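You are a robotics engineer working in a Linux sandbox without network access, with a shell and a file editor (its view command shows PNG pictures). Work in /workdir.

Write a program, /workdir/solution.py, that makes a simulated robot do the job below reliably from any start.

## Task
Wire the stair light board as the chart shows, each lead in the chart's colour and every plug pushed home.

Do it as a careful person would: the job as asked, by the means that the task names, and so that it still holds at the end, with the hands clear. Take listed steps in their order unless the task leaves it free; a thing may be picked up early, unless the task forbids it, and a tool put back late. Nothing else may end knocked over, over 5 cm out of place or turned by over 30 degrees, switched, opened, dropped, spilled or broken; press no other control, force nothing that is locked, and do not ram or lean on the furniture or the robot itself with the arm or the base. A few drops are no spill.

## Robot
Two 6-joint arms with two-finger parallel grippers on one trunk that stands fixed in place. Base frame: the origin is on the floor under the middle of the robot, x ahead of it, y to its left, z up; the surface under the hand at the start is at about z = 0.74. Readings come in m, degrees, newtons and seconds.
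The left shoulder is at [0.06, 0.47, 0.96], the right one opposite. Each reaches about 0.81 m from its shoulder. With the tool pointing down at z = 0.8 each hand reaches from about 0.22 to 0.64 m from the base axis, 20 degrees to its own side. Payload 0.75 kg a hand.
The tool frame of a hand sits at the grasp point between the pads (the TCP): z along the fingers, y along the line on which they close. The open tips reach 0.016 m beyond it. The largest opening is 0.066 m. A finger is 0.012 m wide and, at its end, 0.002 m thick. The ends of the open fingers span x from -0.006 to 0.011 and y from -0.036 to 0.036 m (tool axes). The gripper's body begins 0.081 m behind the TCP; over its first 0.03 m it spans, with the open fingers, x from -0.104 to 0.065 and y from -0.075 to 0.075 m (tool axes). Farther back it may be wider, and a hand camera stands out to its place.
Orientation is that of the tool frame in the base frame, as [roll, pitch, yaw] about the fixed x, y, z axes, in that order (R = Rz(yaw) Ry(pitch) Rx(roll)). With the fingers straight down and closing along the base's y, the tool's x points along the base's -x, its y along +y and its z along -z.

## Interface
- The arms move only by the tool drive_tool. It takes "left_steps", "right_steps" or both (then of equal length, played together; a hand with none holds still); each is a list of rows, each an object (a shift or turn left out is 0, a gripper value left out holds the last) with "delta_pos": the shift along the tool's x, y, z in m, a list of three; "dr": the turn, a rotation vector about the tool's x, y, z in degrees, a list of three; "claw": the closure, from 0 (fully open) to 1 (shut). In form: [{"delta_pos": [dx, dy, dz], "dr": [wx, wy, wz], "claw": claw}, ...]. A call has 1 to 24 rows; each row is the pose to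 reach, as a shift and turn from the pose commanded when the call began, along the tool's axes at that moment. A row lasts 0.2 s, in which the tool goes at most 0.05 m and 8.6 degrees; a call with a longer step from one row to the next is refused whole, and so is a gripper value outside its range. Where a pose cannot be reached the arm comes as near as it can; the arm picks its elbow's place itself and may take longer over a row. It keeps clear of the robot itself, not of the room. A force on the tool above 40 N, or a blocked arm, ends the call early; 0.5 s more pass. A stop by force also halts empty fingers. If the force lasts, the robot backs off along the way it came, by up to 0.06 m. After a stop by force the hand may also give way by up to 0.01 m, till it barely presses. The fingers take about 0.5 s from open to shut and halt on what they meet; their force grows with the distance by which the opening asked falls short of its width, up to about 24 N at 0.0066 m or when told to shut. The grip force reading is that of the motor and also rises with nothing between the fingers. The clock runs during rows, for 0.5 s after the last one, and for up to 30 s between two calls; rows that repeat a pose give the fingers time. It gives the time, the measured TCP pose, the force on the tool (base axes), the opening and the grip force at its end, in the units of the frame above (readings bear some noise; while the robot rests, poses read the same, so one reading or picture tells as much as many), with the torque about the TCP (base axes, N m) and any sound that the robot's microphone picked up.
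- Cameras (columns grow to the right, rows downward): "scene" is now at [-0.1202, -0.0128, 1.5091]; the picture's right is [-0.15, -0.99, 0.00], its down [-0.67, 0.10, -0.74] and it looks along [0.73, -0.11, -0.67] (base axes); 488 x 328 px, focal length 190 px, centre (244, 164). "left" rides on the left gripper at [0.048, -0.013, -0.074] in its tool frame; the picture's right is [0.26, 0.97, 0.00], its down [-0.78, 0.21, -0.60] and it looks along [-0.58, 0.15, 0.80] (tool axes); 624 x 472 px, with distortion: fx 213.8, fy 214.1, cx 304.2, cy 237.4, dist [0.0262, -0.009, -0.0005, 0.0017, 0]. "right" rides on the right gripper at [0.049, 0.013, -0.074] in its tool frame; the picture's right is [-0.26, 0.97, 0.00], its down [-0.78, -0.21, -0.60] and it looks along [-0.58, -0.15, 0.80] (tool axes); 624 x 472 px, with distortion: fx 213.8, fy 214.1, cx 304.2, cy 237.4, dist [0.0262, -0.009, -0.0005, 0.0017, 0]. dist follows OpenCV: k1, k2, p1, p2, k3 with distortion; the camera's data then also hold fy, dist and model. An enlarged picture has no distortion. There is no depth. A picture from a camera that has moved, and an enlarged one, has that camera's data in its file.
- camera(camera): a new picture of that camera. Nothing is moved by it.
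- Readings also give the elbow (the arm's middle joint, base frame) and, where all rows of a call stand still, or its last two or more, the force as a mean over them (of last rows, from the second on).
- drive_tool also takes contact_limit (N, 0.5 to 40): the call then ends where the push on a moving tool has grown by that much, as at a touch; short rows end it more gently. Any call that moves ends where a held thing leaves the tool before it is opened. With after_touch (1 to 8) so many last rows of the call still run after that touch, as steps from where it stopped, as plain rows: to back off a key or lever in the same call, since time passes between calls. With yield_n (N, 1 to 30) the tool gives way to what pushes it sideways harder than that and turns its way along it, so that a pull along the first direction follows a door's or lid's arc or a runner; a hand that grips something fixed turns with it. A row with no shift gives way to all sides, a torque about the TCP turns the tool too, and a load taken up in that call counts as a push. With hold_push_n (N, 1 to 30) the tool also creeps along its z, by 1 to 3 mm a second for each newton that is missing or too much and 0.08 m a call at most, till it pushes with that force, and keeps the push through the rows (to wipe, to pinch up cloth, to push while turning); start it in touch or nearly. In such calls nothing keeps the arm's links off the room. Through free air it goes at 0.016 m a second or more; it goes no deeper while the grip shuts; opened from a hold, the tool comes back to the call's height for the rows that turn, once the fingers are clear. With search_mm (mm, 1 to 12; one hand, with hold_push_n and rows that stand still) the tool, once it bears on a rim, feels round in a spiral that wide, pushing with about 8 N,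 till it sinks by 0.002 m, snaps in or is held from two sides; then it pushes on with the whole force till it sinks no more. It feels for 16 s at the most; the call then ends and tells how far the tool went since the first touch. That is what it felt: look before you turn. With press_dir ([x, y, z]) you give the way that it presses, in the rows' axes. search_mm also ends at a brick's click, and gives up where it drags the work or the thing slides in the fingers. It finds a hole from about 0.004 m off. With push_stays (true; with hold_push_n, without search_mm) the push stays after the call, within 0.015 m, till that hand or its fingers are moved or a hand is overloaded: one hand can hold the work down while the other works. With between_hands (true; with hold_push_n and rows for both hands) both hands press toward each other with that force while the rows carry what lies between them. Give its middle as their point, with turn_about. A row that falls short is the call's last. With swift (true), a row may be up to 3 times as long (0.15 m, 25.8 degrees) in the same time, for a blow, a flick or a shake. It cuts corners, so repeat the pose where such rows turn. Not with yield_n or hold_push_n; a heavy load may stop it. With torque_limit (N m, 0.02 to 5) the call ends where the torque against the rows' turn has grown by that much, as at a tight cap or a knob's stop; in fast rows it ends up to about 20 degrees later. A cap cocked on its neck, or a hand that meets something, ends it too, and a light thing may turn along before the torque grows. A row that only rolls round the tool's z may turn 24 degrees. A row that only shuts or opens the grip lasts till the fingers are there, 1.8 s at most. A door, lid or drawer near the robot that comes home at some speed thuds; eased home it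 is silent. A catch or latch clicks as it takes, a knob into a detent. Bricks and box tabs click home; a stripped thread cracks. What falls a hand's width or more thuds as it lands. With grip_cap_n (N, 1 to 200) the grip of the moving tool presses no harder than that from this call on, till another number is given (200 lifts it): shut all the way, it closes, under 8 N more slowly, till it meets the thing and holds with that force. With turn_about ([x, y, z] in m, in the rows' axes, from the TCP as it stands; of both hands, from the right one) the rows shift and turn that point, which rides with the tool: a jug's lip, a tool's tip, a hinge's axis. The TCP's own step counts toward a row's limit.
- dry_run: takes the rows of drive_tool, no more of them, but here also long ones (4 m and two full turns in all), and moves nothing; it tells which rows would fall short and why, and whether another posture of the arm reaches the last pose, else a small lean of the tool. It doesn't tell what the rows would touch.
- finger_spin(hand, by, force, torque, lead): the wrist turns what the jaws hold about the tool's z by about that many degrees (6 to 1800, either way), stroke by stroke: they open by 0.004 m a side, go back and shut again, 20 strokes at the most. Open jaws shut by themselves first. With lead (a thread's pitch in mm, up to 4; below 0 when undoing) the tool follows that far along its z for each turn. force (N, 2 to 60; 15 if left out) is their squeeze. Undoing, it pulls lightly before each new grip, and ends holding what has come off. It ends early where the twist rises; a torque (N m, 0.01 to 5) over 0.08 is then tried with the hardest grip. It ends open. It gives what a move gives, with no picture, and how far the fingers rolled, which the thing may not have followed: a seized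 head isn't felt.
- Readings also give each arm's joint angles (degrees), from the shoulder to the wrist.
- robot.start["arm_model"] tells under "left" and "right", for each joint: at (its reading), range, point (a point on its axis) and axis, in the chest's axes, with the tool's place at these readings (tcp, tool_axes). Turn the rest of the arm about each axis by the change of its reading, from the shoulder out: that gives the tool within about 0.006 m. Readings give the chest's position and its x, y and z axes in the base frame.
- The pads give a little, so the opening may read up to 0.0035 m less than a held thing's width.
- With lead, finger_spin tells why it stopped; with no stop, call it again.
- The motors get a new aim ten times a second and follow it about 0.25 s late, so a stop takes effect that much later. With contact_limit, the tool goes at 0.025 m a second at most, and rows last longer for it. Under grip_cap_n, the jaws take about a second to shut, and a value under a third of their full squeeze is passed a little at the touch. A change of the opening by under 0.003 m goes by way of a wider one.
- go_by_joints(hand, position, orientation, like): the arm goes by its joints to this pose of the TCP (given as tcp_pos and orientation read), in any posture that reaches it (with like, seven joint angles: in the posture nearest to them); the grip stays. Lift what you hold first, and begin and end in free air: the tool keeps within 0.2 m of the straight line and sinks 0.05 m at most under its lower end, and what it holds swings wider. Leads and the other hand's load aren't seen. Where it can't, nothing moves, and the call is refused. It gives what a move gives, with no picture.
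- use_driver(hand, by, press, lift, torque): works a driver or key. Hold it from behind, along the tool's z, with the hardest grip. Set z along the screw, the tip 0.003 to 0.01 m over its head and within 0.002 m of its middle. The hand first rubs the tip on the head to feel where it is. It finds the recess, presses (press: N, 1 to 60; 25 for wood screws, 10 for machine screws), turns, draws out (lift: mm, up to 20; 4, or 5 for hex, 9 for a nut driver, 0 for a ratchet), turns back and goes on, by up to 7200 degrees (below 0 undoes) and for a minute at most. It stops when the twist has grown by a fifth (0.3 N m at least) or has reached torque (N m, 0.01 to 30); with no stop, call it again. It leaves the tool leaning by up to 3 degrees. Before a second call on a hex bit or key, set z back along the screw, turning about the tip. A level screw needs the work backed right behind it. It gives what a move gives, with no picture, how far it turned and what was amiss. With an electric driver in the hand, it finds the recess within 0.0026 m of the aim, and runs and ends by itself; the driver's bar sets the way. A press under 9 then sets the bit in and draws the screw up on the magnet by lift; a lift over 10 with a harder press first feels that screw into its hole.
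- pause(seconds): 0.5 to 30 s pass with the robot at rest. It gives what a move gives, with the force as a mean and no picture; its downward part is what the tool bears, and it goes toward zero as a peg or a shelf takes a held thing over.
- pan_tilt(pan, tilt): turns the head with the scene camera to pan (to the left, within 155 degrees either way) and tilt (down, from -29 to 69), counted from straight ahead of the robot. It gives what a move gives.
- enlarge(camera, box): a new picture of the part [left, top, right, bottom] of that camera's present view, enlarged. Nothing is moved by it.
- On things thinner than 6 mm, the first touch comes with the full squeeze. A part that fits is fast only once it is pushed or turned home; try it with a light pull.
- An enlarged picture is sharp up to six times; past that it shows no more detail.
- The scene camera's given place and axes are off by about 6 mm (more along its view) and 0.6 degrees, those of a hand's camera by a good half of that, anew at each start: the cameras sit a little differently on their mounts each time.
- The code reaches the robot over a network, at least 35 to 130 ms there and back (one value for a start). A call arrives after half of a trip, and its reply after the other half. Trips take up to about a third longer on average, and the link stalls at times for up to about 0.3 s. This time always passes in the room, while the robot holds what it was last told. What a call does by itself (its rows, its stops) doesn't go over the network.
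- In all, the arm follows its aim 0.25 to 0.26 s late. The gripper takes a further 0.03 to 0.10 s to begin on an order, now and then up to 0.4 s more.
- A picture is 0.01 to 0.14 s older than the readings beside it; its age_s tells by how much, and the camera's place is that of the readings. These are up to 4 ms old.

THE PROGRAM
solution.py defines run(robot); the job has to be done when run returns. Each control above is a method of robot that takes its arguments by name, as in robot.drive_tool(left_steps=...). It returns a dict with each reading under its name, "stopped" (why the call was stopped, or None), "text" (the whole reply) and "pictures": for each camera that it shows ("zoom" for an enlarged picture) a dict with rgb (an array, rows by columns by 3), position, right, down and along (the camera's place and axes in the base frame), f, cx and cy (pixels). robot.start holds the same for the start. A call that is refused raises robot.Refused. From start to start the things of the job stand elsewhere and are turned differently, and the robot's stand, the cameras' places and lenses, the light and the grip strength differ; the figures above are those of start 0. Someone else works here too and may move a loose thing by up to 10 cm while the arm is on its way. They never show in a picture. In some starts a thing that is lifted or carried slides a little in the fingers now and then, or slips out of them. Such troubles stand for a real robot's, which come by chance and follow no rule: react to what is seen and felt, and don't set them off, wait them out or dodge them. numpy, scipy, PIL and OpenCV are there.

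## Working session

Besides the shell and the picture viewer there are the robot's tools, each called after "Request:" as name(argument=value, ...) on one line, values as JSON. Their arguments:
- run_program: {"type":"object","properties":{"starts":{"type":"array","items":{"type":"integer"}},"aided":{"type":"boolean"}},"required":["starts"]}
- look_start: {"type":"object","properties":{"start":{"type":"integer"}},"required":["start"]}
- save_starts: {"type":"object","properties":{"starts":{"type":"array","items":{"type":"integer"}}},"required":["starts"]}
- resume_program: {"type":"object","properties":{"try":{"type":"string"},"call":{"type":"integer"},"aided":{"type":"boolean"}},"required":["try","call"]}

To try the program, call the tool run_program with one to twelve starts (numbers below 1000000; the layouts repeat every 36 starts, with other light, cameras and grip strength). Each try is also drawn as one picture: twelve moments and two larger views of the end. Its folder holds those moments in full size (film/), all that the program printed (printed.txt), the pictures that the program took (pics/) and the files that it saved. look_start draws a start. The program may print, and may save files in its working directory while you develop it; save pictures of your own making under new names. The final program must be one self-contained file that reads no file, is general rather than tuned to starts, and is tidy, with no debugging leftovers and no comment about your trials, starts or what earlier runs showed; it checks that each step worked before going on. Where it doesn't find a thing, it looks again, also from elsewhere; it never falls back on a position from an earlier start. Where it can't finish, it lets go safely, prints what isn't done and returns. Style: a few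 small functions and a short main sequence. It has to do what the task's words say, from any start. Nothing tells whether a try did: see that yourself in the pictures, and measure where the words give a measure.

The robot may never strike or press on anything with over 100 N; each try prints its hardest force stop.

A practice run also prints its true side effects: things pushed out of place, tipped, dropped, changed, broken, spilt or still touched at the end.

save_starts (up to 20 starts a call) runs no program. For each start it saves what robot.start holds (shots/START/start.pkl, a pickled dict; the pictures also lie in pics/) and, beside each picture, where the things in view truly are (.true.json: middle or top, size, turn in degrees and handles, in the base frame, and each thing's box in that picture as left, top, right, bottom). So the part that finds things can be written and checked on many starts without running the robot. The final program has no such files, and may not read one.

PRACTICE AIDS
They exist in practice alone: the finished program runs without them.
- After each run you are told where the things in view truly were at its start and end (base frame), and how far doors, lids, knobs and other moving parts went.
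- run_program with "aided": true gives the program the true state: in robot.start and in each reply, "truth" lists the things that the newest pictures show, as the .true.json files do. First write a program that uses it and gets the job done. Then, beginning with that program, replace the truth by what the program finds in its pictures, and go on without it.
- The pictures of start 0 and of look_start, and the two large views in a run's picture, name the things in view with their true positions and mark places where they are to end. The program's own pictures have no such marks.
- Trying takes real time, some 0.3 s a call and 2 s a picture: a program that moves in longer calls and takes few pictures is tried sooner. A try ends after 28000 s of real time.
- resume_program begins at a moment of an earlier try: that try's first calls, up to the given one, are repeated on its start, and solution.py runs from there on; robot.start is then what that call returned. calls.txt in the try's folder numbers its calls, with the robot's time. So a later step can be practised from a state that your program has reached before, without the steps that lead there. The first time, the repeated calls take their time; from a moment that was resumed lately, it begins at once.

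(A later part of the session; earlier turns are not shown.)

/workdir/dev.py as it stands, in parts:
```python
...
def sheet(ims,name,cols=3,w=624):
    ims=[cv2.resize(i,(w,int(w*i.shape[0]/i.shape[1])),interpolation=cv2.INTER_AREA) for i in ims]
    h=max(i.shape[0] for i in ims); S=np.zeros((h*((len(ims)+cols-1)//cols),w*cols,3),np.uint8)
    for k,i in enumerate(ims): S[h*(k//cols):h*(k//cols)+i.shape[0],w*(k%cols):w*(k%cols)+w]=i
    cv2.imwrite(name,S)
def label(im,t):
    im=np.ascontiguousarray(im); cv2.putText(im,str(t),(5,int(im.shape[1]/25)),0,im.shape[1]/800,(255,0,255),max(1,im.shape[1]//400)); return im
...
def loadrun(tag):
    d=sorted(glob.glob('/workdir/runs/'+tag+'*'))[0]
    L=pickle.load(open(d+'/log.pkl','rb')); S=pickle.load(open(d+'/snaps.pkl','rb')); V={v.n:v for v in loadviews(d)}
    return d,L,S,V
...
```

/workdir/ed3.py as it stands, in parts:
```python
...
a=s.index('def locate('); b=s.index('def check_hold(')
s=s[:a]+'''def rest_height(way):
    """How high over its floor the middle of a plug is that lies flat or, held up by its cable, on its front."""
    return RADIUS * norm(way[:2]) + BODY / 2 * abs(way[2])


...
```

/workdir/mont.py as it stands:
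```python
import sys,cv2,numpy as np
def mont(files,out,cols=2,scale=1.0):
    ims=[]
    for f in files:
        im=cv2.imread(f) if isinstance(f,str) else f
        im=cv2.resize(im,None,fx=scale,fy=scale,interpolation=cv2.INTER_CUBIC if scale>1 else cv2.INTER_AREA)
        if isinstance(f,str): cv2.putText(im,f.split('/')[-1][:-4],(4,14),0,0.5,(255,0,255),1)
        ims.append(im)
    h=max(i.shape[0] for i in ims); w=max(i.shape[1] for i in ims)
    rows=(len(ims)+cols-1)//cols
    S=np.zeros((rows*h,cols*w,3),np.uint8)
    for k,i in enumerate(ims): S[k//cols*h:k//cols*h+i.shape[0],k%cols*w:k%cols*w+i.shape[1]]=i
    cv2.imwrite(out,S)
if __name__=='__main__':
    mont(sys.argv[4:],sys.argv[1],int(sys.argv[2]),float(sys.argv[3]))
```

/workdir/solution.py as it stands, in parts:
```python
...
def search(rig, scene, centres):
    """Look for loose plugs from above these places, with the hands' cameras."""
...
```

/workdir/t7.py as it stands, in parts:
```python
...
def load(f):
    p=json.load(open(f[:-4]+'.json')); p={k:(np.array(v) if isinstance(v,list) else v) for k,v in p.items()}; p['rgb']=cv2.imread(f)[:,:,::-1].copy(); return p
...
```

```bash
cd /workdir && ls runs/034_start63 runs/034_start63/film; cat prep.sh src/x_step.py dev.py; grep -n "PLAN\|snap \|TROUBLE" runs/034_start63/notes.txt | cut -c1-170; python3 t65.py
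```

```text
runs/034_start63:
calls.txt
film
film.png
log.pkl
notes.txt
pics
printed.txt
snaps.pkl
solution.py
views.pkl
wall.pkl

runs/034_start63/film:
00_0s.png
01_17s.png
02_75s.png
03_109s.png
04_137s.png
05_182s.png
06_285s.png
07_389s.png
08_511s.png
09_643s.png
10_885s.png
11_992s.png
python3 - <<EE
import pickle
S=pickle.load(open('runs/$1/snaps.pkl','rb')); open('v/snap.pkl','wb').write(S[$2])
EE
python3 build.py v/snap.pkl ${3:-src/x_step.py}
MAXTROUBLE, MAXCALLS = 7, 1000
def _run(robot):
    rig, scene = unsnap(robot, zlib.decompress(base64.b64decode(SNAP)))
    wire = next(w for w in scene.wires if not scene.home.issuperset(w.ends))
    lay_wire(rig, scene, wire)
    snap(rig, scene)
import json,pickle,glob,sys,os,time
for _f in sorted(glob.glob('/workdir/src/[a-h]_*.py')): exec(compile(open(_f).read(),_f,'exec'))
from mont import mont
np.set_printoptions(precision=4,suppress=True,linewidth=200)
def loadpic(f):
    p=json.load(open(f[:-4]+'.json')); p={k:(np.array(v) if isinstance(v,list) else v) for k,v in p.items()}; p['rgb']=cv2.imread(f)[:,:,::-1].copy(); return p
def loadview(f):
    p=loadpic(f); return View(p,camera_pose(p))
def draw(view,plugs,k=2,im=None):
    if im is None: im=cv2.resize(view.rgb[:,:,::-1],None,fx=k,fy=k,interpolation=cv2.INTER_CUBIC)
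    for plug in plugs:
        o,n=silhouette(view,plug); px=view.project(plug.middle+o)
        for u in np.r_[px,view.project(plug.tip[None]),view.project((plug.middle-plug.way*(BODY/2+0.01))[None])]:
            if np.abs(u).max()<5000: cv2.circle(im,tuple(np.round((u+0.5)*k-0.5).astype(int)),1,(0,255,0),-1)
    return im
def loadviews(d):
    out=[]
    for n,j,pose,f,c in pickle.load(open(d+'/views.pkl','rb')):
        v=View.__new__(View); v.rgb=cv2.imdecode(j,1); v.pose=pose; v.f=f; v.centre=c; v.n=n; out.append(v)
    return out
def sheet(ims,name,cols=3,w=624):
    ims=[cv2.resize(i,(w,int(w*i.shape[0]/i.shape[1])),interpolation=cv2.INTER_AREA) for i in ims]
    h=max(i.shape[0] for i in ims); S=np.zeros((h*((len(ims)+cols-1)//cols),w*cols,3),np.uint8)
    for k,i in enumerate(ims): S[h*(k//cols):h*(k//cols)+i.shape[0],w*(k%cols):w*(k%cols)+w]=i
    cv2.imwrite(name,S)
def label(im,t):
    im=np.ascontiguousarray(im); cv2.putText(im,str(t),(5,int(im.shape[1]/25)),0,im.shape[1]/800,(255,0,255),max(1,im.shape[1]//400)); return im
def jac(hand,q):
    P=forward(hand,q); J=np.zeros((6,6))
    for j in range(6):
        Q=forward(hand,q+1e-5*np.eye(6)[j]); J[:3,j]=(Q[:3,3]-P[:3,3])/1e-5; J[3:,j]=turn_of(Q[:3,:3]@P[:3,:3].T)/1e-5
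    return J
def rpose(r,h): return frame(r[h+'_tcp_pos'],Rotation.from_euler('xyz',r[h+'_orientation'],degrees=True).as_matrix())

def toolpose(d,n,hand,snapf):
    st=pickle.load(open(snapf,'rb'))['arms'][hand]; L=pickle.load(open(d+'/log.pkl','rb'))
    r=[l[2] for l in L[:n] if hand+'_tcp_pos' in l[2]][-1]; q=np.radians(np.delete(r[hand+'_joint angles'],2))
    return forward(hand,q+st['offsets'])@inv(forward(hand,q))@rpose(r,hand)
def loadrun(tag):
    d=sorted(glob.glob('/workdir/runs/'+tag+'*'))[0]
    L=pickle.load(open(d+'/log.pkl','rb')); S=pickle.load(open(d+'/snaps.pkl','rb')); V={v.n:v for v in loadviews(d)}
    return d,L,S,V
def rich(x):
    if isinstance(x, tuple): return tuple(map(rich, x[1])) if x[0] == 'tuple' else globals()[x[0]](*map(rich, x[1]))
    if isinstance(x, list): return [rich(y) for y in x]
    if isinstance(x, dict): return {k: rich(v) for k, v in x.items()}
    return x
def state(S,n=None):
    k=max([k for k in S if n is None or k<=n] or [min(S)]); st=rich(pickle.loads(S[k])); sc=Scene.__new__(Scene); sc.__dict__.update(st['scene']); return st,sc
def tool_of(st,L,v):
    h=L[v.n-1][1]['camera']; a=st['arms'][h]; return h,v.pose@inv(a['camera']@a['mount'])
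3:[51] snap 12 loose 0 standing 0 home t 76.2
4:[51] PLAN 4.5 right [ 0.391 -0.457  0.746] th70 g0 (0.3) -> supply N b35 sw30 (2.8) L[-17.  20.]
28:[97] snap 11 loose 1 standing 1 home t 148.7
30:[97] PLAN 3.6 right [ 0.328 -0.05   0.783] th70 g0 (1.2) -> lamp N b35 sw30 (1.1)
53:[139] snap 10 loose 2 standing 2 home t 203.6
54:[139] PLAN 12.1 left [0.448 0.41  0.746] th70 g0 (0.4) -> fuse IN b35 sw-30 (10.3) L[-56.  20.]
79:[183] snap 9 loose 3 standing 3 home t 308.4
81:[183] PLAN 18.5 right [0.362 0.011 0.783] th80 g0 (1.1) -> supply L b30 sw15 (14.6)
109:[228] snap 8 loose 4 standing 3 home t 423.9
121:[253] snap 8 loose 4 standing 4 home t 453.9
122:[253] PLAN 1.8 left [0.355 0.317 0.746] th70 g0 (0.3) -> downstairs 1 b55 sw0 (1.2) L[42. 35.]
146:[299] snap 7 loose 5 standing 5 home t 542.6
148:[299] PLAN 1.3 right [ 0.383 -0.095  0.783] th80 g0 (0.2) -> upstairs 1 b55 sw0 (0.4)
172:[341] snap 6 loose 6 standing 6 home t 593.9
173:[341] PLAN 2.7 right [ 0.272 -0.265  0.746] th70 g0 (0.3) -> upstairs 2 b50 sw15 (2.0) L[-42. -14.]
197:[383] snap 5 loose 7 standing 7 home t 666.1
199:[383] PLAN 2.5 left [ 0.322 -0.033  0.783] th90 g0 (0.5) -> downstairs 2 b55 sw-15 (0.6)
221:[427] snap 4 loose 8 standing 8 home t 721.2
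222:[427] PLAN 4.9 right [ 0.445 -0.332  0.746] th70 g0 (0.4) -> upstairs COM b50 sw0 (4.1) L[230.  80.]
246:[469] snap 3 loose 9 standing 9 home t 807.8
248:[469] PLAN 4.2 right [ 0.452 -0.281  0.746] th90 g0 (0.1) -> lamp L b45 sw30 (1.8)
272:[510] snap 2 loose 10 standing 10 home t 865.7
273:[510] PLAN 4.6 left [0.372 0.186 0.746] th80 g0 (0.1) -> downstairs COM b55 sw0 (3.8) L[-30. -35.]
297:[557] snap 1 loose 11 standing 11 home t 935.6
299:[557] PLAN 2.6 left [ 0.328 -0.018  0.783] th80 g0 (0.7) -> fuse OUT b55 sw-30 (1.1)
dir/runs/024_start19 0.351 {} {'red': 0.233}
dir/runs/026_start11 0.338 {'red': (211, np.float64(0.214), array([0.222, 0.121, 0.871])), 'yellow': (10, np.float64(0.23), array([ 0.23 , -0.104,  0.782]))} {'red': 0.22}
dir/runs/026_start14 0.387 {} {}
dir/runs/026_start20 0.322 {'red': (5565, np.float64(0.18), array([0.19 , 0.123, 0.846])), 'yellow': (581, np.float64(0.217), array([ 0.224, -0.109,  0.785])), 'blue': (459, np.float64(0.226), array([ 0.229, -0.03 ,  0.805]))} {'red': 0.185, 'blu': 0.233}
dir/runs/026_start27 0.34 {'red': (1104, np.float64(0.18), array([0.192, 0.028, 0.84 ]))} {'red': 0.171}
dir/runs/026_start9 0.39 {} {}
dir/runs/030_start15 0.382 {} {}
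dir/runs/030_start18 0.377 {} {}
dir/runs/030_start23 0.384 {'red': (182, np.float64(0.226), array([0.229, 0.095, 0.84 ]))} {'red': 0.225}
dir/runs/030_start32 0.372 {} {}
dir/runs/033_start56 0.322 {'red': (3336, np.float64(0.214), array([0.228, 0.111, 0.816])), 'yellow': (608, np.float64(0.216), array([ 0.225, -0.102,  0.789])), 'blue': (542, np.float64(0.206), array([ 0.22 , -0.028,  0.813]))} {'red': 0.21, 'blu': 0.217}
dir/runs/033_start68 0.372 {'blue': (320, np.float64(0.206), array([ 0.219, -0.029,  0.812]))} {'blu': 0.217}
dir/runs/034_start45 0.393 {'red': (42, np.float64(0.228), array([ 0.229, -0.021,  0.833]))} {'red': 0.237}
dir/runs/034_start47 0.339 {} {}
dir/runs/034_start52 0.322 {'red': (3940, np.float64(0.222), array([0.227, 0.016, 0.8  ]))} {'red': 0.229, 'blu': 0.236}
dir/runs/034_start55 0.349 {} {}
dir/runs/034_start58 0.382 {'red': (193, np.float64(0.226), array([0.228, 0.005, 0.851]))} {'red': 0.23}
dir/runs/034_start63 0.34 {'red': (1291, np.float64(0.182), array([0.193, 0.026, 0.822]))} {'red': 0.177}
```

View /workdir/runs/034_start63/film.png

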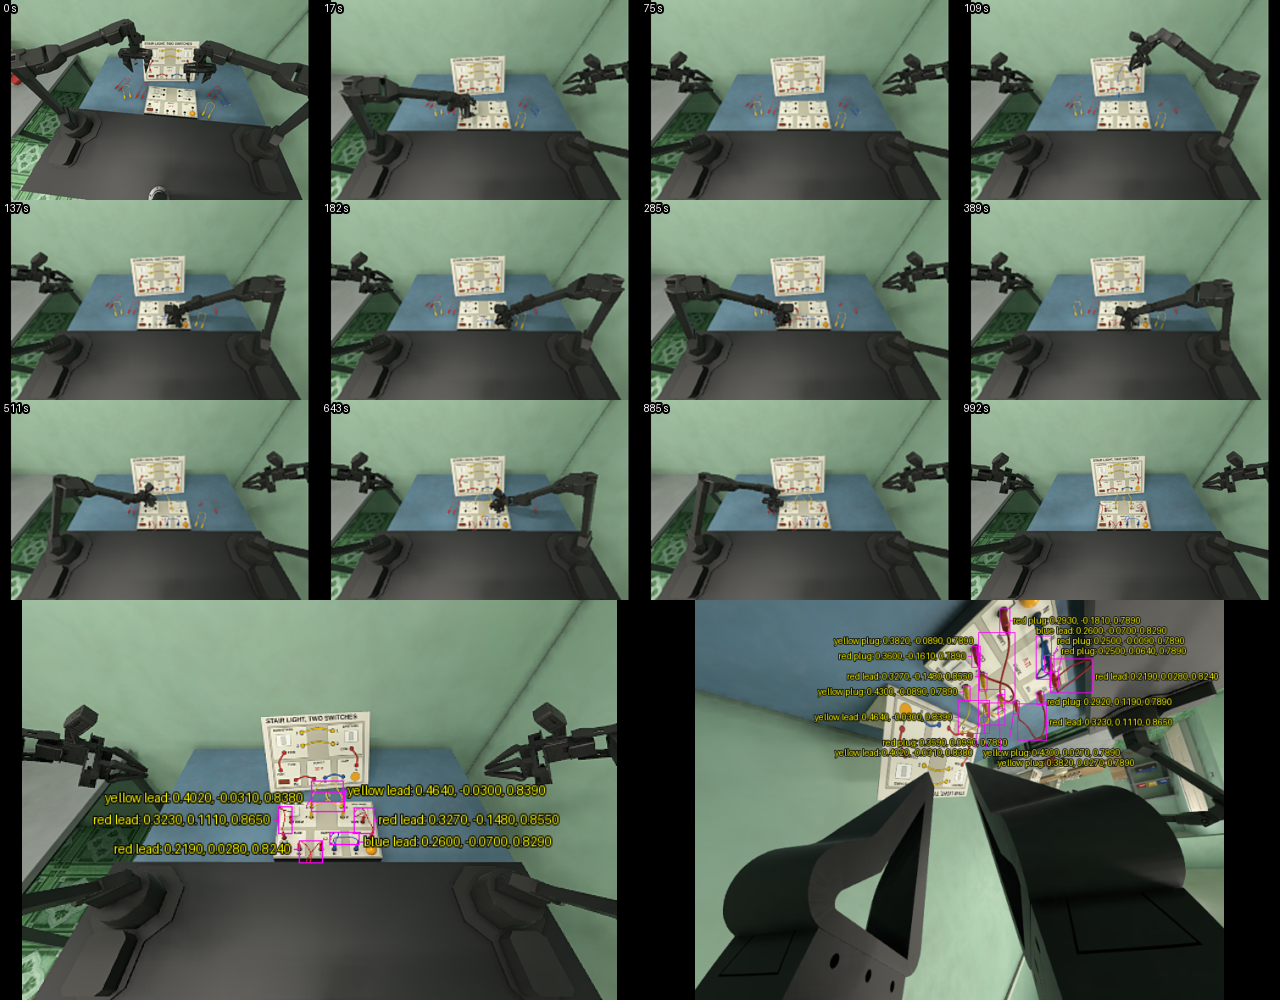

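```bash
cd /workdir && cat runs/034_start63/printed.txt; python3 - <<'E'
exec(open('dev.py').read())
d,L,S,V=loadrun('034_start63')
ns=[n for n in sorted(V) if n-1 in V and L[n-1][1].get('camera')=='right' and L[n-2][1].get('camera')=='left' and L[n-3][1].get('camera')=='scene']
print(ns)
ims=[]
for n in (ns[4],ns[-1]):
    for k in (n-2,n-1,n): ims.append(label(V[k].rgb[:,:,::-1].copy(),k))
sheet(ims,'v/a.png',3,624)
E
```

```text
All the leads are plugged home.
0 troubles 600 calls 2806 s
[51, 97, 139, 183, 228, 253, 299, 341, 383, 427, 469, 510, 557, 600]
```

View /workdir/v/a.png

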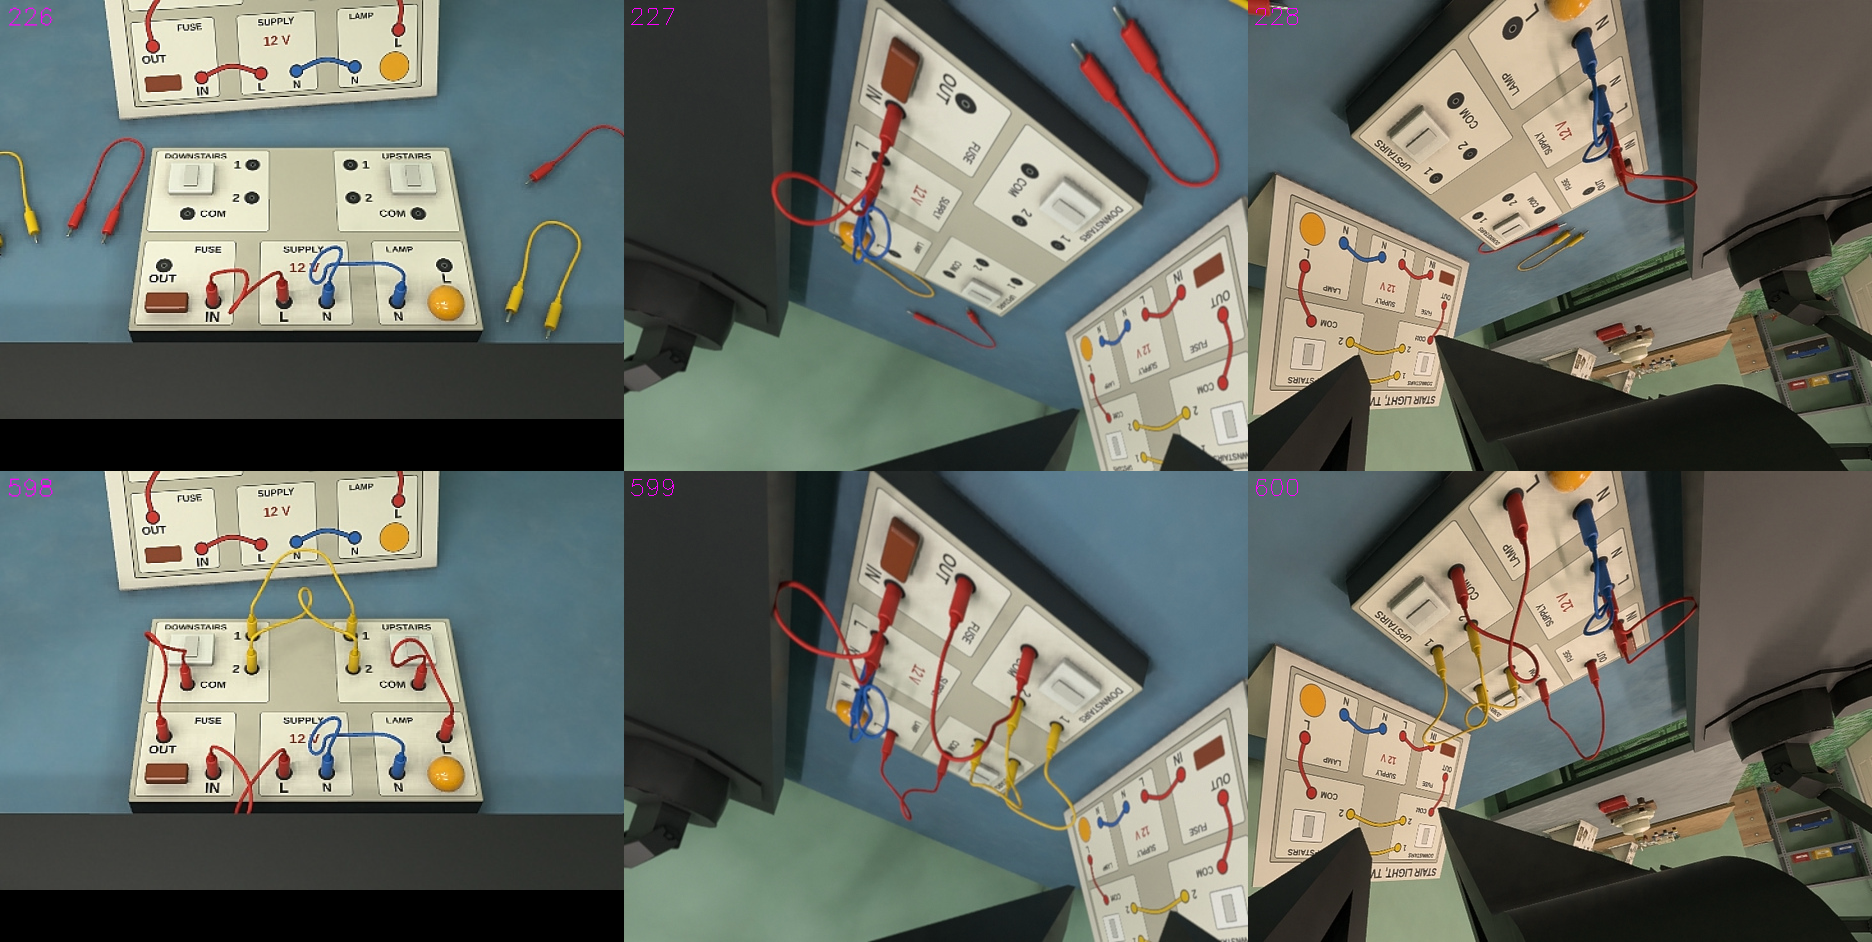

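```bash
cd /workdir && cat t62.py; python3 t62.py 2>&1 | cut -c1-200 | tail -90; cat src/x_spin.py
```

```text
exec(open('dev.py').read())
import re
rows=[]
for d in sorted(glob.glob('runs/0[123]*')):
    if int(d[5:8])<21 or int(d[5:8]) in (22,25,27,28,29,31,32): continue
    try: L=pickle.load(open(d+'/log.pkl','rb')); N=open(d+'/notes.txt').read(); S=pickle.load(open(d+'/snaps.pkl','rb'))
    except Exception: continue
    if not S: continue
    try: st,sc=state(S)
    except Exception as e: continue
    ev=[]  # plans
    for l in N.split('\n'):
        m=re.match(r'\[(\d+)\] (PLAN|LAY AGAIN) \S+ (left|right) \[(.*?)\].*-> (.*?) b(\d+) sw(-?\d+)',l)
        if m: ev.append(dict(n=int(m[1]),kind=m[2],hand=m[3],at=np.array(m[4].split(),float),sock=m[5],sw=float(m[7]),first=' L[' in l)); continue
        m=re.search(r"'mate side', np.float64\((\S+)\)",l)
        if m and ev: ev[-1]['mate']=float(m[1])
        m=re.match(r'\[(\d+)\] locate \[.*?\] \[(.*?)\]',l)
        if m and ev: ev[-1]['way']=np.array(m[2].split(),float)
    snaps=sorted(S)+[len(L)]
    for w in sc.wires:
        if w.colour=='yellow': continue
        E=[e for e in ev if e['sock'] in w.ends]
        if len(E)<2 or E[-1]['first']: continue
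        e2=E[-1]; f=[e for e in E if e['first']]
        if not f: continue
        e1=f[-1]
        a,b=sc.socket(e1['sock']),sc.socket(e2['sock'])
        nn=[k for k in snaps if k>e2['n']]
        if not nn: continue
        T=[t for l in L[nn[0]-3:nn[0]] for t in l[2].get('truth') or []]
        ld=[t for t in T if t['name']==w.colour+' lead' and norm(np.array(t['centre'][:2])-(a+b)[:2]/2)<0.06 and t['centre'][2]>0.79]
        if not ld: continue
        ld=ld[-1]; C=np.array(ld['corners'])
        pl=[[t for t in T if t['name']==w.colour+' plug' and norm(np.array(t['centre'][:2])-s[:2])<0.02 and t['centre'][2]<0.8 and t['tilt']<8] for s in (a,b)]
        dd=unit(b-a); left=np.cross(UP,dd); az=azimuth_of(dd)
        mid=(a+b)/2
        if all(pl): mid=(np.array(pl[0][-1]['centre'])+pl[1][-1]['centre'])/2
        rel=lambda x: round(np.degrees(wrapped(x-az)))
        lat=(C-mid)@left
        rows.append(dict(run=d[5:],s1=e1['sock'],s2=e2['sock'],h=e1['hand'][0]+e2['hand'][0],clean=len(E)==2,mate=np.sign(e1.get('mate',0)) if e1['kind']=='PLAN' else 0,
          p1=rel(bearing(e1['hand'],a)+np.radians(e1['sw'])),p2=rel(bearing(e2['hand'],b)+np.radians(e2['sw'])),
          land=rel(azimuth_of(e2['at']-a)),way=rel(azimuth_of(e2['way'])) if 'way' in e2 else None,
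          y1=rel(np.radians(pl[0][-1]['yaw'])) if pl[0] else None,y2=rel(np.radians(pl[1][-1]['yaw'])) if pl[1] else None,
          lean=round(1000*(np.array(ld['centre'])-mid)@left),ext=round(1000*lat[np.abs(lat).argmax()]),top=round(1000*(ld['top_z']-0.776)),back=int(np.sign(left[0])),x=round(mid[0],3)))
pickle.dump(rows,open('v/loops.pkl','wb'))
print(len(rows))
for r in sorted(rows,key=lambda r:(r['s1'],r['h'])):
    if r['s1'] in('fuse IN','supply L','supply N','lamp N'): print('%-11s %-8s %s c%d m%2d p1 %4d land %4d way %4s p2 %4d y %4s %4s | back %3d ext %3d top %3d x %.2f'%(r['run'],r['s1'],r['h'],r['clean'],r['mate'],r['p1'],r['land'],r['way'],r['p2'],r['y1'],r['y2'],r['lean']*r['back'],r['ext']*r['back'],r['top'],r['x']))
170
023_start22 fuse IN  ll c0 m 0 p1   31 land   60 way   76 p2   -3 y  -83   97 | back  15 ext  21 top  56 x 0.30
026_start17 fuse IN  ll c1 m-1 p1   43 land    1 way   20 p2   66 y  -57  -60 | back  16 ext  48 top  63 x 0.45
030_start13 fuse IN  ll c0 m 1 p1   62 land  175 way -148 p2  -32 y  -44   39 | back  31 ext  51 top  53 x 0.39
021_start0  fuse IN  lr c1 m 1 p1   33 land   -3 way  -34 p2  135 y  -66   90 | back  40 ext 112 top  62 x 0.41
021_start22 fuse IN  lr c0 m 1 p1   31 land    0 way  -24 p2  168 y  -65  112 | back  38 ext  79 top  71 x 0.30
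021_start7  fuse IN  lr c0 m 0 p1   48 land    6 way  -34 p2  153 y  -51   93 | back  41 ext  80 top  60 x 0.38
024_start10 fuse IN  lr c1 m 1 p1   50 land   27 way    2 p2  156 y  -30  110 | back  37 ext  76 top  83 x 0.39
024_start12 fuse IN  lr c1 m 1 p1   50 land   20 way   -5 p2  157 y  -29   88 | back  35 ext  69 top  96 x 0.37
024_start25 fuse IN  lr c0 m 0 p1   29 land   25 way  -18 p2  143 y  -51   78 | back  40 ext  80 top  65 x 0.34
024_start33 fuse IN  lr c1 m 1 p1   41 land  -11 way  -60 p2  138 y  -40   95 | back  34 ext  69 top  99 x 0.44
026_start14 fuse IN  lr c0 m 0 p1   12 land   37 way   83 p2  164 y  -55   44 | back -21 ext -46 top  58 x 0.29
026_start26 fuse IN  lr c0 m 0 p1   41 land   10 way  -18 p2  145 y  -58   83 | back  39 ext  78 top  69 x 0.39
026_start27 fuse IN  lr c1 m-1 p1   -5 land   58 way   85 p2 -173 y  -83   51 | back -36 ext -79 top  69 x 0.25
026_start35 fuse IN  lr c1 m 1 p1   27 land   -4 way  -37 p2  143 y  -72   77 | back  36 ext  72 top  90 x 0.33
026_start9  fuse IN  lr c1 m 1 p1   11 land   -2 way  -23 p2  163 y  -85   86 | back  30 ext  60 top 110 x 0.30
030_start21 fuse IN  lr c0 m 1 p1   31 land   50 way   19 p2  105 y   23   57 | back  39 ext  75 top  70 x 0.39
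030_start24 fuse IN  lr c0 m 0 p1   37 land  -24 way  -79 p2  141 y  -45   72 | back  39 ext  78 top  72 x 0.40
034_start45 fuse IN  lr c1 m 1 p1   -3 land   52 way   77 p2  178 y -102  152 | back -29 ext -69 top  65 x 0.31
034_start52 fuse IN  lr c1 m 1 p1  -27 land   59 way   95 p2 -160 y  -91  -76 | back  17 ext  42 top 126 x 0.23
034_start58 fuse IN  lr c1 m 1 p1    1 land   64 way  100 p2  169 y  -78  177 | back -28 ext -70 top  87 x 0.30
034_start62 fuse IN  lr c1 m 1 p1   41 land    1 way  -31 p2  145 y  -44   99 | back  37 ext  74 top  88 x 0.39
034_start63 fuse IN  lr c1 m 1 p1   -5 land   66 way   99 p2  172 y  -84 -178 | back -24 ext -61 top 111 x 0.25
034_start71 fuse IN  lr c1 m 1 p1   12 land   28 way   63 p2  158 y  -69  163 | back -23 ext -61 top  95 x 0.33
021_start7  lamp N   rl c1 m-1 p1  -33 land  -64 way  -98 p2  -96 y None None | back -14 ext -44 top  82 x 0.37
023_start22 lamp N   rl c1 m-1 p1  -19 land  -49 way  -85 p2 -170 y -100 None | back  17 ext  43 top 124 x 0.29
023_start8  lamp N   rl c0 m 1 p1    8 land   58 way  100 p2 -106 y None None | back   7 ext  20 top 132 x 0.43
030_start15 lamp N   rl c0 m-1 p1   -5 land   -3 way   26 p2 -160 y None None | back  37 ext  74 top  84 x 0.29
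030_start23 lamp N   rl c0 m-1 p1   -9 land   -4 way  -27 p2 -162 y None None | back -16 ext -47 top 124 x 0.29
030_start28 lamp N   rl c1 m-1 p1  -43 land    9 way   53 p2 -147 y None None | back  34 ext  72 top  84 x 0.40
030_start34 lamp N   rl c1 m-1 p1  -41 land  -31 way  -16 p2 -142 y -124   68 | back  38 ext  78 top  63 x 0.42
033_start68 lamp N   rl c1 m 1 p1  -14 land  -62 way  -82 p2  176 y None None | back -28 ext -67 top  60 x 0.28
023_start0  lamp N   rr c1 m-1 p1  -55 land  -40 way  -12 p2  -63 y -154  179 | back  35 ext  70 top  95 x 0.42
024_start29 lamp N   rr c1 m-1 p1  -25 land   70 way  110 p2  -51 y None -169 | back  27 ext  63 top 100 x 0.45
030_start13 lamp N   rr c1 m 1 p1  -51 land    8 way   52 p2  -60 y -132 None | back  29 ext  65 top 119 x 0.39
030_start21 lamp N   rr c0 m 1 p1  -56 land  -33 way   20 p2  -64 y None None | back  25 ext  66 top  94 x 0.40
030_start30 lamp N   rr c1 m 1 p1  -40 land  -17 way   25 p2  -64 y -119    0 | back  -5 ext  -1 top 137 x 0.35
033_start56 lamp N   rr c0 m 0 p1   21 land  -57 way -151 p2   40 y None None | back   6 ext  33 top  57 x 0.23
034_start36 lamp N   rr c1 m-1 p1  -55 land    0 way   31 p2  -63 y None  168 | back  35 ext  69 top 102 x 0.42
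034_start39 lamp N   rr c0 m-1 p1  -53 land  -25 way   14 p2  -62 y None  161 | back  28 ext  64 top  96 x 0.41
023_start16 supply L ll c1 m 1 p1  165 land -121 way  -83 p2  167 y   91 -152 | back  -1 ext -13 top 122 x 0.23
023_start8  supply L ll c1 m-1 p1 -147 land  128 way   75 p2 -126 y  114   10 | back  21 ext  55 top  97 x 0.44
024_start19 supply L ll c1 m 1 p1  177 land -123 way  -95 p2 -177 y   99 -178 | back -11 ext -30 top 124 x 0.26
024_start29 supply L ll c0 m 1 p1 -163 land  119 way   62 p2 -172 y  116  129 | back  10 ext  37 top 120 x 0.46
026_start11 supply L ll c1 m 1 p1  175 land -124 way  -82 p2  179 y   94 -131 | back  -8 ext -31 top 119 x 0.26
026_start20 supply L ll c1 m 1 p1  172 land -111 way  -68 p2  161 y   88 -116 | back -15 ext -48 top  98 x 0.24
026_start31 supply L ll c1 m 1 p1 -135 land  -42 way   -6 p2 -147 y  142 -137 | back  20 ext  42 top 120 x 0.40
030_start15 supply L ll c1 m 1 p1 -141 land  -29 way   -5 p2 -164 y  141 -170 | back  22 ext  46 top 114 x 0.30
030_start18 supply L ll c1 m-1 p1 -164 land  -82 way  -38 p2 -158 y  115   89 | back  28 ext  65 top  62 x 0.29
030_start23 supply L ll c1 m 1 p1 -145 land  -58 way   29 p2 -169 y  133  -94 | back -31 ext -72 top  78 x 0.30
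030_start28 supply L ll c1 m 1 p1 -129 land  -59 way  -18 p2 -139 y  131 -131 | back  11 ext  26 top 128 x 0.39
030_start30 supply L ll c1 m 1 p1 -132 land  -44 way  -20 p2 -142 y  131  175 | back  26 ext  58 top 100 x 0.35
030_start34 supply L ll c1 m 1 p1 -124 land   21 way   26 p2 -133 y  155 -175 | back  28 ext  70 top  73 x 0.41
033_start56 supply L ll c1 m 1 p1  157 land -117 way  -77 p2  161 y   75 -152 | back  -3 ext -21 top 118 x 0.24
033_start68 supply L ll c1 m 1 p1  178 land -100 way  -74 p2 -163 y   90 -168 | back   6 ext   9 top 104 x 0.29
034_start36 supply L ll c1 m-1 p1 -136 land  -16 way   31 p2 -147 y  121   95 | back  35 ext  76 top  64 x 0.41
034_start39 supply L ll c0 m-1 p1 -135 land  -32 way   -3 p2 -161 y -145  -81 | back  -5 ext   7 top 131 x 0.40
034_start41 supply L ll c1 m 1 p1 -140 land  -50 way  -15 p2 -167 y  118 -158 | back  20 ext  42 top 119 x 0.33
034_start43 supply L ll c0 m 0 p1 -123 land  -48 way  -18 p2 -132 y  156 -141 | back  31 ext  72 top  94 x 0.38
034_start47 supply L ll c1 m 1 p1  175 land -109 way  -78 p2  179 y   74 -172 | back   6 ext   9 top 116 x 0.26
034_start55 supply L ll c1 m 1 p1  177 land -119 way  -88 p2 -177 y   79 -142 | back   1 ext   2 top 126 x 0.26
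023_start0  supply L lr c1 m-1 p1 -151 land  138 way   88 p2  -70 y  129   69 | back  28 ext  68 top  86 x 0.41
023_start16 supply N rr c1 m-1 p1 -178 land  112 way   54 p2 -153 y None None | back -13 ext -37 top 114 x 0.24
024_start10 supply N rr c0 m 1 p1  139 land   46 way    7 p2  150 y None None | back   1 ext  20 top 134 x 0.36
024_start12 supply N rr c1 m-1 p1  141 land   37 way    8 p2  152 y None None | back  27 ext  60 top 106 x 0.35
024_start19 supply N rr c0 m-1 p1  172 land   50 way   54 p2  169 y None None | back  28 ext  68 top  77 x 0.27
024_start25 supply N rr c1 m 1 p1  125 land   45 way   -2 p2  133 y None None | back  35 ext  76 top  75 x 0.35
026_start11 supply N rr c0 m-1 p1 -172 land   69 way   14 p2 -160 y None   65 | back  11 ext  20 top 121 x 0.25
026_start14 supply N rr c1 m-1 p1  162 land   74 way   63 p2  157 y None None | back  14 ext  37 top  57 x 0.30
026_start20 supply N rr c0 m 1 p1 -171 land  115 way   31 p2 -144 y None None | back  22 ext  53 top  68 x 0.23
026_start26 supply N rr c1 m 1 p1  143 land   47 way   -2 p2  138 y None None | back  26 ext  62 top  85 x 0.39
026_start27 supply N rr c0 m 1 p1 -175 land   67 way   62 p2 -180 y None None | back  33 ext  63 top  67 x 0.25
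026_start31 supply N rr c0 m 0 p1  119 land   42 way   20 p2  128 y None None | back  31 ext  73 top  83 x 0.40
026_start35 supply N rr c0 m-1 p1  140 land   47 way   31 p2  134 y None None | back  30 ext  72 top  85 x 0.34
030_start18 supply N rr c1 m-1 p1  156 land   23 way    7 p2 -177 y None None | back  13 ext  38 top  66 x 0.29
030_start24 supply N rr c1 m-1 p1  138 land   75 way   40 p2  131 y None None | back  26 ext  56 top 116 x 0.40
034_start41 supply N rr c1 m-1 p1  141 land   62 way   17 p2  135 y   61  -67 | back  14 ext  36 top 129 x 0.34
034_start43 supply N rr c1 m-1 p1  136 land   57 way   35 p2  147 y None None | back  25 ext  55 top 109 x 0.37
034_start45 supply N rr c1 m-1 p1  160 land   48 way   44 p2  169 y None None | back   7 ext  11 top  63 x 0.31
034_start52 supply N rr c1 m-1 p1 -178 land  100 way   59 p2 -153 y None None | back   2 ext   0 top 127 x 0.24
034_start55 supply N rr c1 m-1 p1  172 land   94 way   57 p2 -161 y None  -12 | back  10 ext   9 top 128 x 0.26
034_start58 supply N rr c1 m-1 p1 -179 land   98 way   89 p2  161 y None None | back  -2 ext -13 top  67 x 0.29
034_start62 supply N rr c1 m 1 p1  143 land   61 way   21 p2  137 y None None | back  25 ext  66 top  64 x 0.40
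034_start63 supply N rr c1 m-1 p1 -175 land   96 way   68 p2 -180 y None None | back   4 ext   7 top 101 x 0.25
034_start71 supply N rr c1 m-1 p1  140 land   52 way   12 p2  149 y None None | back  16 ext  39 top 118 x 0.34
MAXTROUBLE, MAXCALLS = 7, 1000
def _run(robot):
    rig, scene = unsnap(robot, zlib.decompress(base64.b64decode(SNAP)))
    arm = rig.arms['right']
    def tell(what):
        for k in range(2):
            arm.look(np.array([0.335, -0.36, 0.745]), 0.13)
            note(what, rig.readings['time_s'], [(t['name'][5:], np.round(t['centre'], 3).tolist(), t.get('tilt')) for t in rig.readings['truth'] if 'blue' in t['name']])
            rig.call('pause', seconds=2)
    tell('before')
    plan = plan_any(scene, [Plug(np.array([0.375, -0.335, 0.746]), level(2.3))])
    arm.grip(GAP); hover(arm, scene, plan.plug, plan.pick)
    pose = grasp_pose(scene, plan.plug, plan.pick.across, plan.pick.angle)[0]
    arm.settle(pose[:3, :3], PAD, apply(pose, PAD), 0.002, 0.002)
    tell('down'); rig.call('pause', seconds=20); tell('waited')
    let_go(arm); tell('up'); park(arm); tell('parked')
```

```bash
cd /workdir && python3 - <<'E'
import re,glob,numpy as np
R=[]
for f in sorted(glob.glob('runs/03[034]*/notes.txt')+glob.glob('runs/02[46]*/notes.txt')):
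    for l in open(f):
        m=re.search(r"hang \(\[\[array\(\[(.*?)\]\)\]\], 'mate side', np.float64\((\S+)\)",l)
        if m: R.append((*np.array(m[1].split(','),float),float(m[2])))
R=np.array(R); print(len(R))
for s in (1,-1): 
    k=np.sign(R[:,3])==s; print(s,k.sum(),R[k].mean(0).round(1),R[k].std(0).round(1))
E
grep -n "forward_lean" -r old | head; grep -l "forward_lean" runs/*/solution.py | cut -c1-9 | uniq
```

```text
old/src_030/e_plan.py:182:def forward_lean(plug, lead, seat):
old/src_030/e_plan.py:205:                             + 6 * near_stand * forward_lean(plug, plugs, seat))
old/src_032/e_plan.py:182:def forward_lean(plug, lead, seat):
old/src_032/e_plan.py:205:                             + 6 * near_stand * forward_lean(plug, plugs, seat))
runs/029_
runs/030_
runs/031_
runs/032_
runs/033_
runs/034_Traceback (most recent call last):
  File "<stdin>", line 6, in <module>
ValueError: could not convert string to float: ' -141.])'
```

```bash
cd /workdir && python3 - <<'E'
import re,glob,numpy as np
R=[]
for f in sorted(glob.glob('runs/03[034]*/notes.txt')+glob.glob('runs/02[46]*/notes.txt')):
    for l in open(f):
        m=re.search(r"hang \(\[\[array\(\[([^\]]*?)\]\)\]\], 'mate side', np.float64\((\S+)\)",l)
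        if m: R.append((*np.array(m[1].split(','),float),float(m[2])))
R=np.array(R); print(len(R))
for s in (1,-1): 
    k=np.sign(R[:,3])==s; print(s,k.sum(),R[k].mean(0).round(1),R[k].std(0).round(1))
E
python3 - <<'E'
import pickle,numpy as np
rows=pickle.load(open('/workdir/v/loops.pkl','rb'))
# mirror everything to the left half
out=[]
for r in rows:
    if r['s1'] in('fuse IN','supply L','supply N','lamp N') and r['mate']!=0:
        s=1 if r['s1'] in('fuse IN','supply L') else -1
        h=r['h'] if s>0 else r['h'].translate(str.maketrans('lr','rl'))
        out.append(('outer' if r['s1'] in('fuse IN','lamp N') else 'inner',h,int(r['mate']*s),r['p1']*s,r['land']*s,r['way']*s,r['p2']*s,r['lean']*r['back'],r['ext']*r['back'],r['x'],r['clean'],r['run']))
for o in sorted(out,key=lambda o:(o[0],o[1],o[2],o[5])): print('%s %s m%2d p1 %4d land %4d way %4d p2 %4d | back %3d ext %3d x %.2f c%d %s'%o)
E
```

```text
208
1 112 [  44.2   -1.2 -193.3   43.4] [13.5 15.9 10.  12.2]
-1 86 [  45.2    3.3 -195.8  -52.2] [13.9 14.2  8.7 65.8]
inner ll m-1 p1  175 land  -67 way  -62 p2  180 | back  33 ext  63 x 0.25 c0 026_start27
inner ll m-1 p1 -164 land  -82 way  -38 p2 -158 | back  28 ext  65 x 0.29 c1 030_start18
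inner ll m-1 p1  171 land -115 way  -31 p2  144 | back  22 ext  53 x 0.23 c0 026_start20
inner ll m-1 p1 -143 land  -61 way  -21 p2 -137 | back  25 ext  66 x 0.40 c1 034_start62
inner ll m-1 p1 -139 land  -46 way   -7 p2 -150 | back   1 ext  20 x 0.36 c0 024_start10
inner ll m-1 p1 -135 land  -32 way   -3 p2 -161 | back  -5 ext   7 x 0.40 c0 034_start39
inner ll m-1 p1 -125 land  -45 way    2 p2 -133 | back  35 ext  76 x 0.35 c1 024_start25
inner ll m-1 p1 -143 land  -47 way    2 p2 -138 | back  26 ext  62 x 0.39 c1 026_start26
inner ll m-1 p1 -136 land  -16 way   31 p2 -147 | back  35 ext  76 x 0.41 c1 034_start36
inner ll m-1 p1 -147 land  128 way   75 p2 -126 | back  21 ext  55 x 0.44 c1 023_start8
inner ll m 1 p1  177 land -123 way  -95 p2 -177 | back -11 ext -30 x 0.26 c1 024_start19
inner ll m 1 p1  179 land  -98 way  -89 p2 -161 | back  -2 ext -13 x 0.29 c1 034_start58
inner ll m 1 p1  177 land -119 way  -88 p2 -177 | back   1 ext   2 x 0.26 c1 034_start55
inner ll m 1 p1  165 land -121 way  -83 p2  167 | back  -1 ext -13 x 0.23 c1 023_start16
inner ll m 1 p1  175 land -124 way  -82 p2  179 | back  -8 ext -31 x 0.26 c1 026_start11
inner ll m 1 p1  175 land -109 way  -78 p2  179 | back   6 ext   9 x 0.26 c1 034_start47
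inner ll m 1 p1  157 land -117 way  -77 p2  161 | back  -3 ext -21 x 0.24 c1 033_start56
inner ll m 1 p1  178 land -100 way  -74 p2 -163 | back   6 ext   9 x 0.29 c1 033_start68
inner ll m 1 p1  172 land -111 way  -68 p2  161 | back -15 ext -48 x 0.24 c1 026_start20
inner ll m 1 p1  175 land  -96 way  -68 p2  180 | back   4 ext   7 x 0.25 c1 034_start63
inner ll m 1 p1 -162 land  -74 way  -63 p2 -157 | back  14 ext  37 x 0.30 c1 026_start14
inner ll m 1 p1  178 land -100 way  -59 p2  153 | back   2 ext   0 x 0.24 c1 034_start52
inner ll m 1 p1 -172 land  -94 way  -57 p2  161 | back  10 ext   9 x 0.26 c1 034_start55
inner ll m 1 p1  178 land -112 way  -54 p2  153 | back -13 ext -37 x 0.24 c1 023_start16
inner ll m 1 p1 -172 land  -50 way  -54 p2 -169 | back  28 ext  68 x 0.27 c0 024_start19
inner ll m 1 p1 -160 land  -48 way  -44 p2 -169 | back   7 ext  11 x 0.31 c1 034_start45
inner ll m 1 p1 -138 land  -75 way  -40 p2 -131 | back  26 ext  56 x 0.40 c1 030_start24
inner ll m 1 p1 -136 land  -57 way  -35 p2 -147 | back  25 ext  55 x 0.37 c1 034_start43
inner ll m 1 p1 -140 land  -47 way  -31 p2 -134 | back  30 ext  72 x 0.34 c0 026_start35
inner ll m 1 p1 -132 land  -44 way  -20 p2 -142 | back  26 ext  58 x 0.35 c1 030_start30
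inner ll m 1 p1 -129 land  -59 way  -18 p2 -139 | back  11 ext  26 x 0.39 c1 030_start28
inner ll m 1 p1 -141 land  -62 way  -17 p2 -135 | back  14 ext  36 x 0.34 c1 034_start41
inner ll m 1 p1 -140 land  -50 way  -15 p2 -167 | back  20 ext  42 x 0.33 c1 034_start41
inner ll m 1 p1  172 land  -69 way  -14 p2  160 | back  11 ext  20 x 0.25 c0 026_start11
inner ll m 1 p1 -140 land  -52 way  -12 p2 -149 | back  16 ext  39 x 0.34 c1 034_start71
inner ll m 1 p1 -141 land  -37 way   -8 p2 -152 | back  27 ext  60 x 0.35 c1 024_start12
inner ll m 1 p1 -156 land  -23 way   -7 p2  177 | back  13 ext  38 x 0.29 c1 030_start18
inner ll m 1 p1 -135 land  -42 way   -6 p2 -147 | back  20 ext  42 x 0.40 c1 026_start31
inner ll m 1 p1 -141 land  -29 way   -5 p2 -164 | back  22 ext  46 x 0.30 c1 030_start15
inner ll m 1 p1 -124 land   21 way   26 p2 -133 | back  28 ext  70 x 0.41 c1 030_start34
inner ll m 1 p1 -145 land  -58 way   29 p2 -169 | back -31 ext -72 x 0.30 c1 030_start23
inner ll m 1 p1 -163 land  119 way   62 p2 -172 | back  10 ext  37 x 0.46 c0 024_start29
inner lr m-1 p1 -151 land  138 way   88 p2  -70 | back  28 ext  68 x 0.41 c1 023_start0
outer ll m-1 p1   51 land   -8 way  -52 p2   60 | back  29 ext  65 x 0.39 c1 030_start13
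outer ll m-1 p1   40 land   17 way  -25 p2   64 | back  -5 ext  -1 x 0.35 c1 030_start30
outer ll m-1 p1   56 land   33 way  -20 p2   64 | back  25 ext  66 x 0.40 c0 030_start21
outer ll m-1 p1   43 land    1 way   20 p2   66 | back  16 ext  48 x 0.45 c1 026_start17
outer ll m 1 p1   62 land  175 way -148 p2  -32 | back  31 ext  51 x 0.39 c0 030_start13
outer ll m 1 p1   25 land  -70 way -110 p2   51 | back  27 ext  63 x 0.45 c1 024_start29
outer ll m 1 p1   55 land    0 way  -31 p2   63 | back  35 ext  69 x 0.42 c1 034_start36
outer ll m 1 p1   53 land   25 way  -14 p2   62 | back  28 ext  64 x 0.41 c0 034_start39
outer ll m 1 p1   55 land   40 way   12 p2   63 | back  35 ext  70 x 0.42 c1 023_start0
outer lr m-1 p1   -8 land  -58 way -100 p2  106 | back   7 ext  20 x 0.43 c0 023_start8
outer lr m-1 p1   14 land   62 way   82 p2 -176 | back -28 ext -67 x 0.28 c1 033_start68
outer lr m-1 p1   -5 land   58 way   85 p2 -173 | back -36 ext -79 x 0.25 c1 026_start27
outer lr m 1 p1   41 land  -11 way  -60 p2  138 | back  34 ext  69 x 0.44 c1 024_start33
outer lr m 1 p1   43 land   -9 way  -53 p2  147 | back  34 ext  72 x 0.40 c1 030_start28
outer lr m 1 p1   27 land   -4 way  -37 p2  143 | back  36 ext  72 x 0.33 c1 026_start35
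outer lr m 1 p1   33 land   -3 way  -34 p2  135 | back  40 ext 112 x 0.41 c1 021_start0
outer lr m 1 p1   41 land    1 way  -31 p2  145 | back  37 ext  74 x 0.39 c1 034_start62
outer lr m 1 p1    5 land    3 way  -26 p2  160 | back  37 ext  74 x 0.29 c0 030_start15
outer lr m 1 p1   31 land    0 way  -24 p2  168 | back  38 ext  79 x 0.30 c0 021_start22
outer lr m 1 p1   11 land   -2 way  -23 p2  163 | back  30 ext  60 x 0.30 c1 026_start9
outer lr m 1 p1   50 land   20 way   -5 p2  157 | back  35 ext  69 x 0.37 c1 024_start12
outer lr m 1 p1   50 land   27 way    2 p2  156 | back  37 ext  76 x 0.39 c1 024_start10
outer lr m 1 p1   41 land   31 way   16 p2  142 | back  38 ext  78 x 0.42 c1 030_start34
outer lr m 1 p1   31 land   50 way   19 p2  105 | back  39 ext  75 x 0.39 c0 030_start21
outer lr m 1 p1    9 land    4 way   27 p2  162 | back -16 ext -47 x 0.29 c0 030_start23
outer lr m 1 p1   12 land   28 way   63 p2  158 | back -23 ext -61 x 0.33 c1 034_start71
outer lr m 1 p1   -3 land   52 way   77 p2  178 | back -29 ext -69 x 0.31 c1 034_start45
outer lr m 1 p1   19 land   49 way   85 p2  170 | back  17 ext  43 x 0.29 c1 023_start22
outer lr m 1 p1  -27 land   59 way   95 p2 -160 | back  17 ext  42 x 0.23 c1 034_start52
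outer lr m 1 p1   33 land   64 way   98 p2   96 | back -14 ext -44 x 0.37 c1 021_start7
outer lr m 1 p1   -5 land   66 way   99 p2  172 | back -24 ext -61 x 0.25 c1 034_start63
outer lr m 1 p1    1 land   64 way  100 p2  169 | back -28 ext -70 x 0.30 c1 034_start58
```

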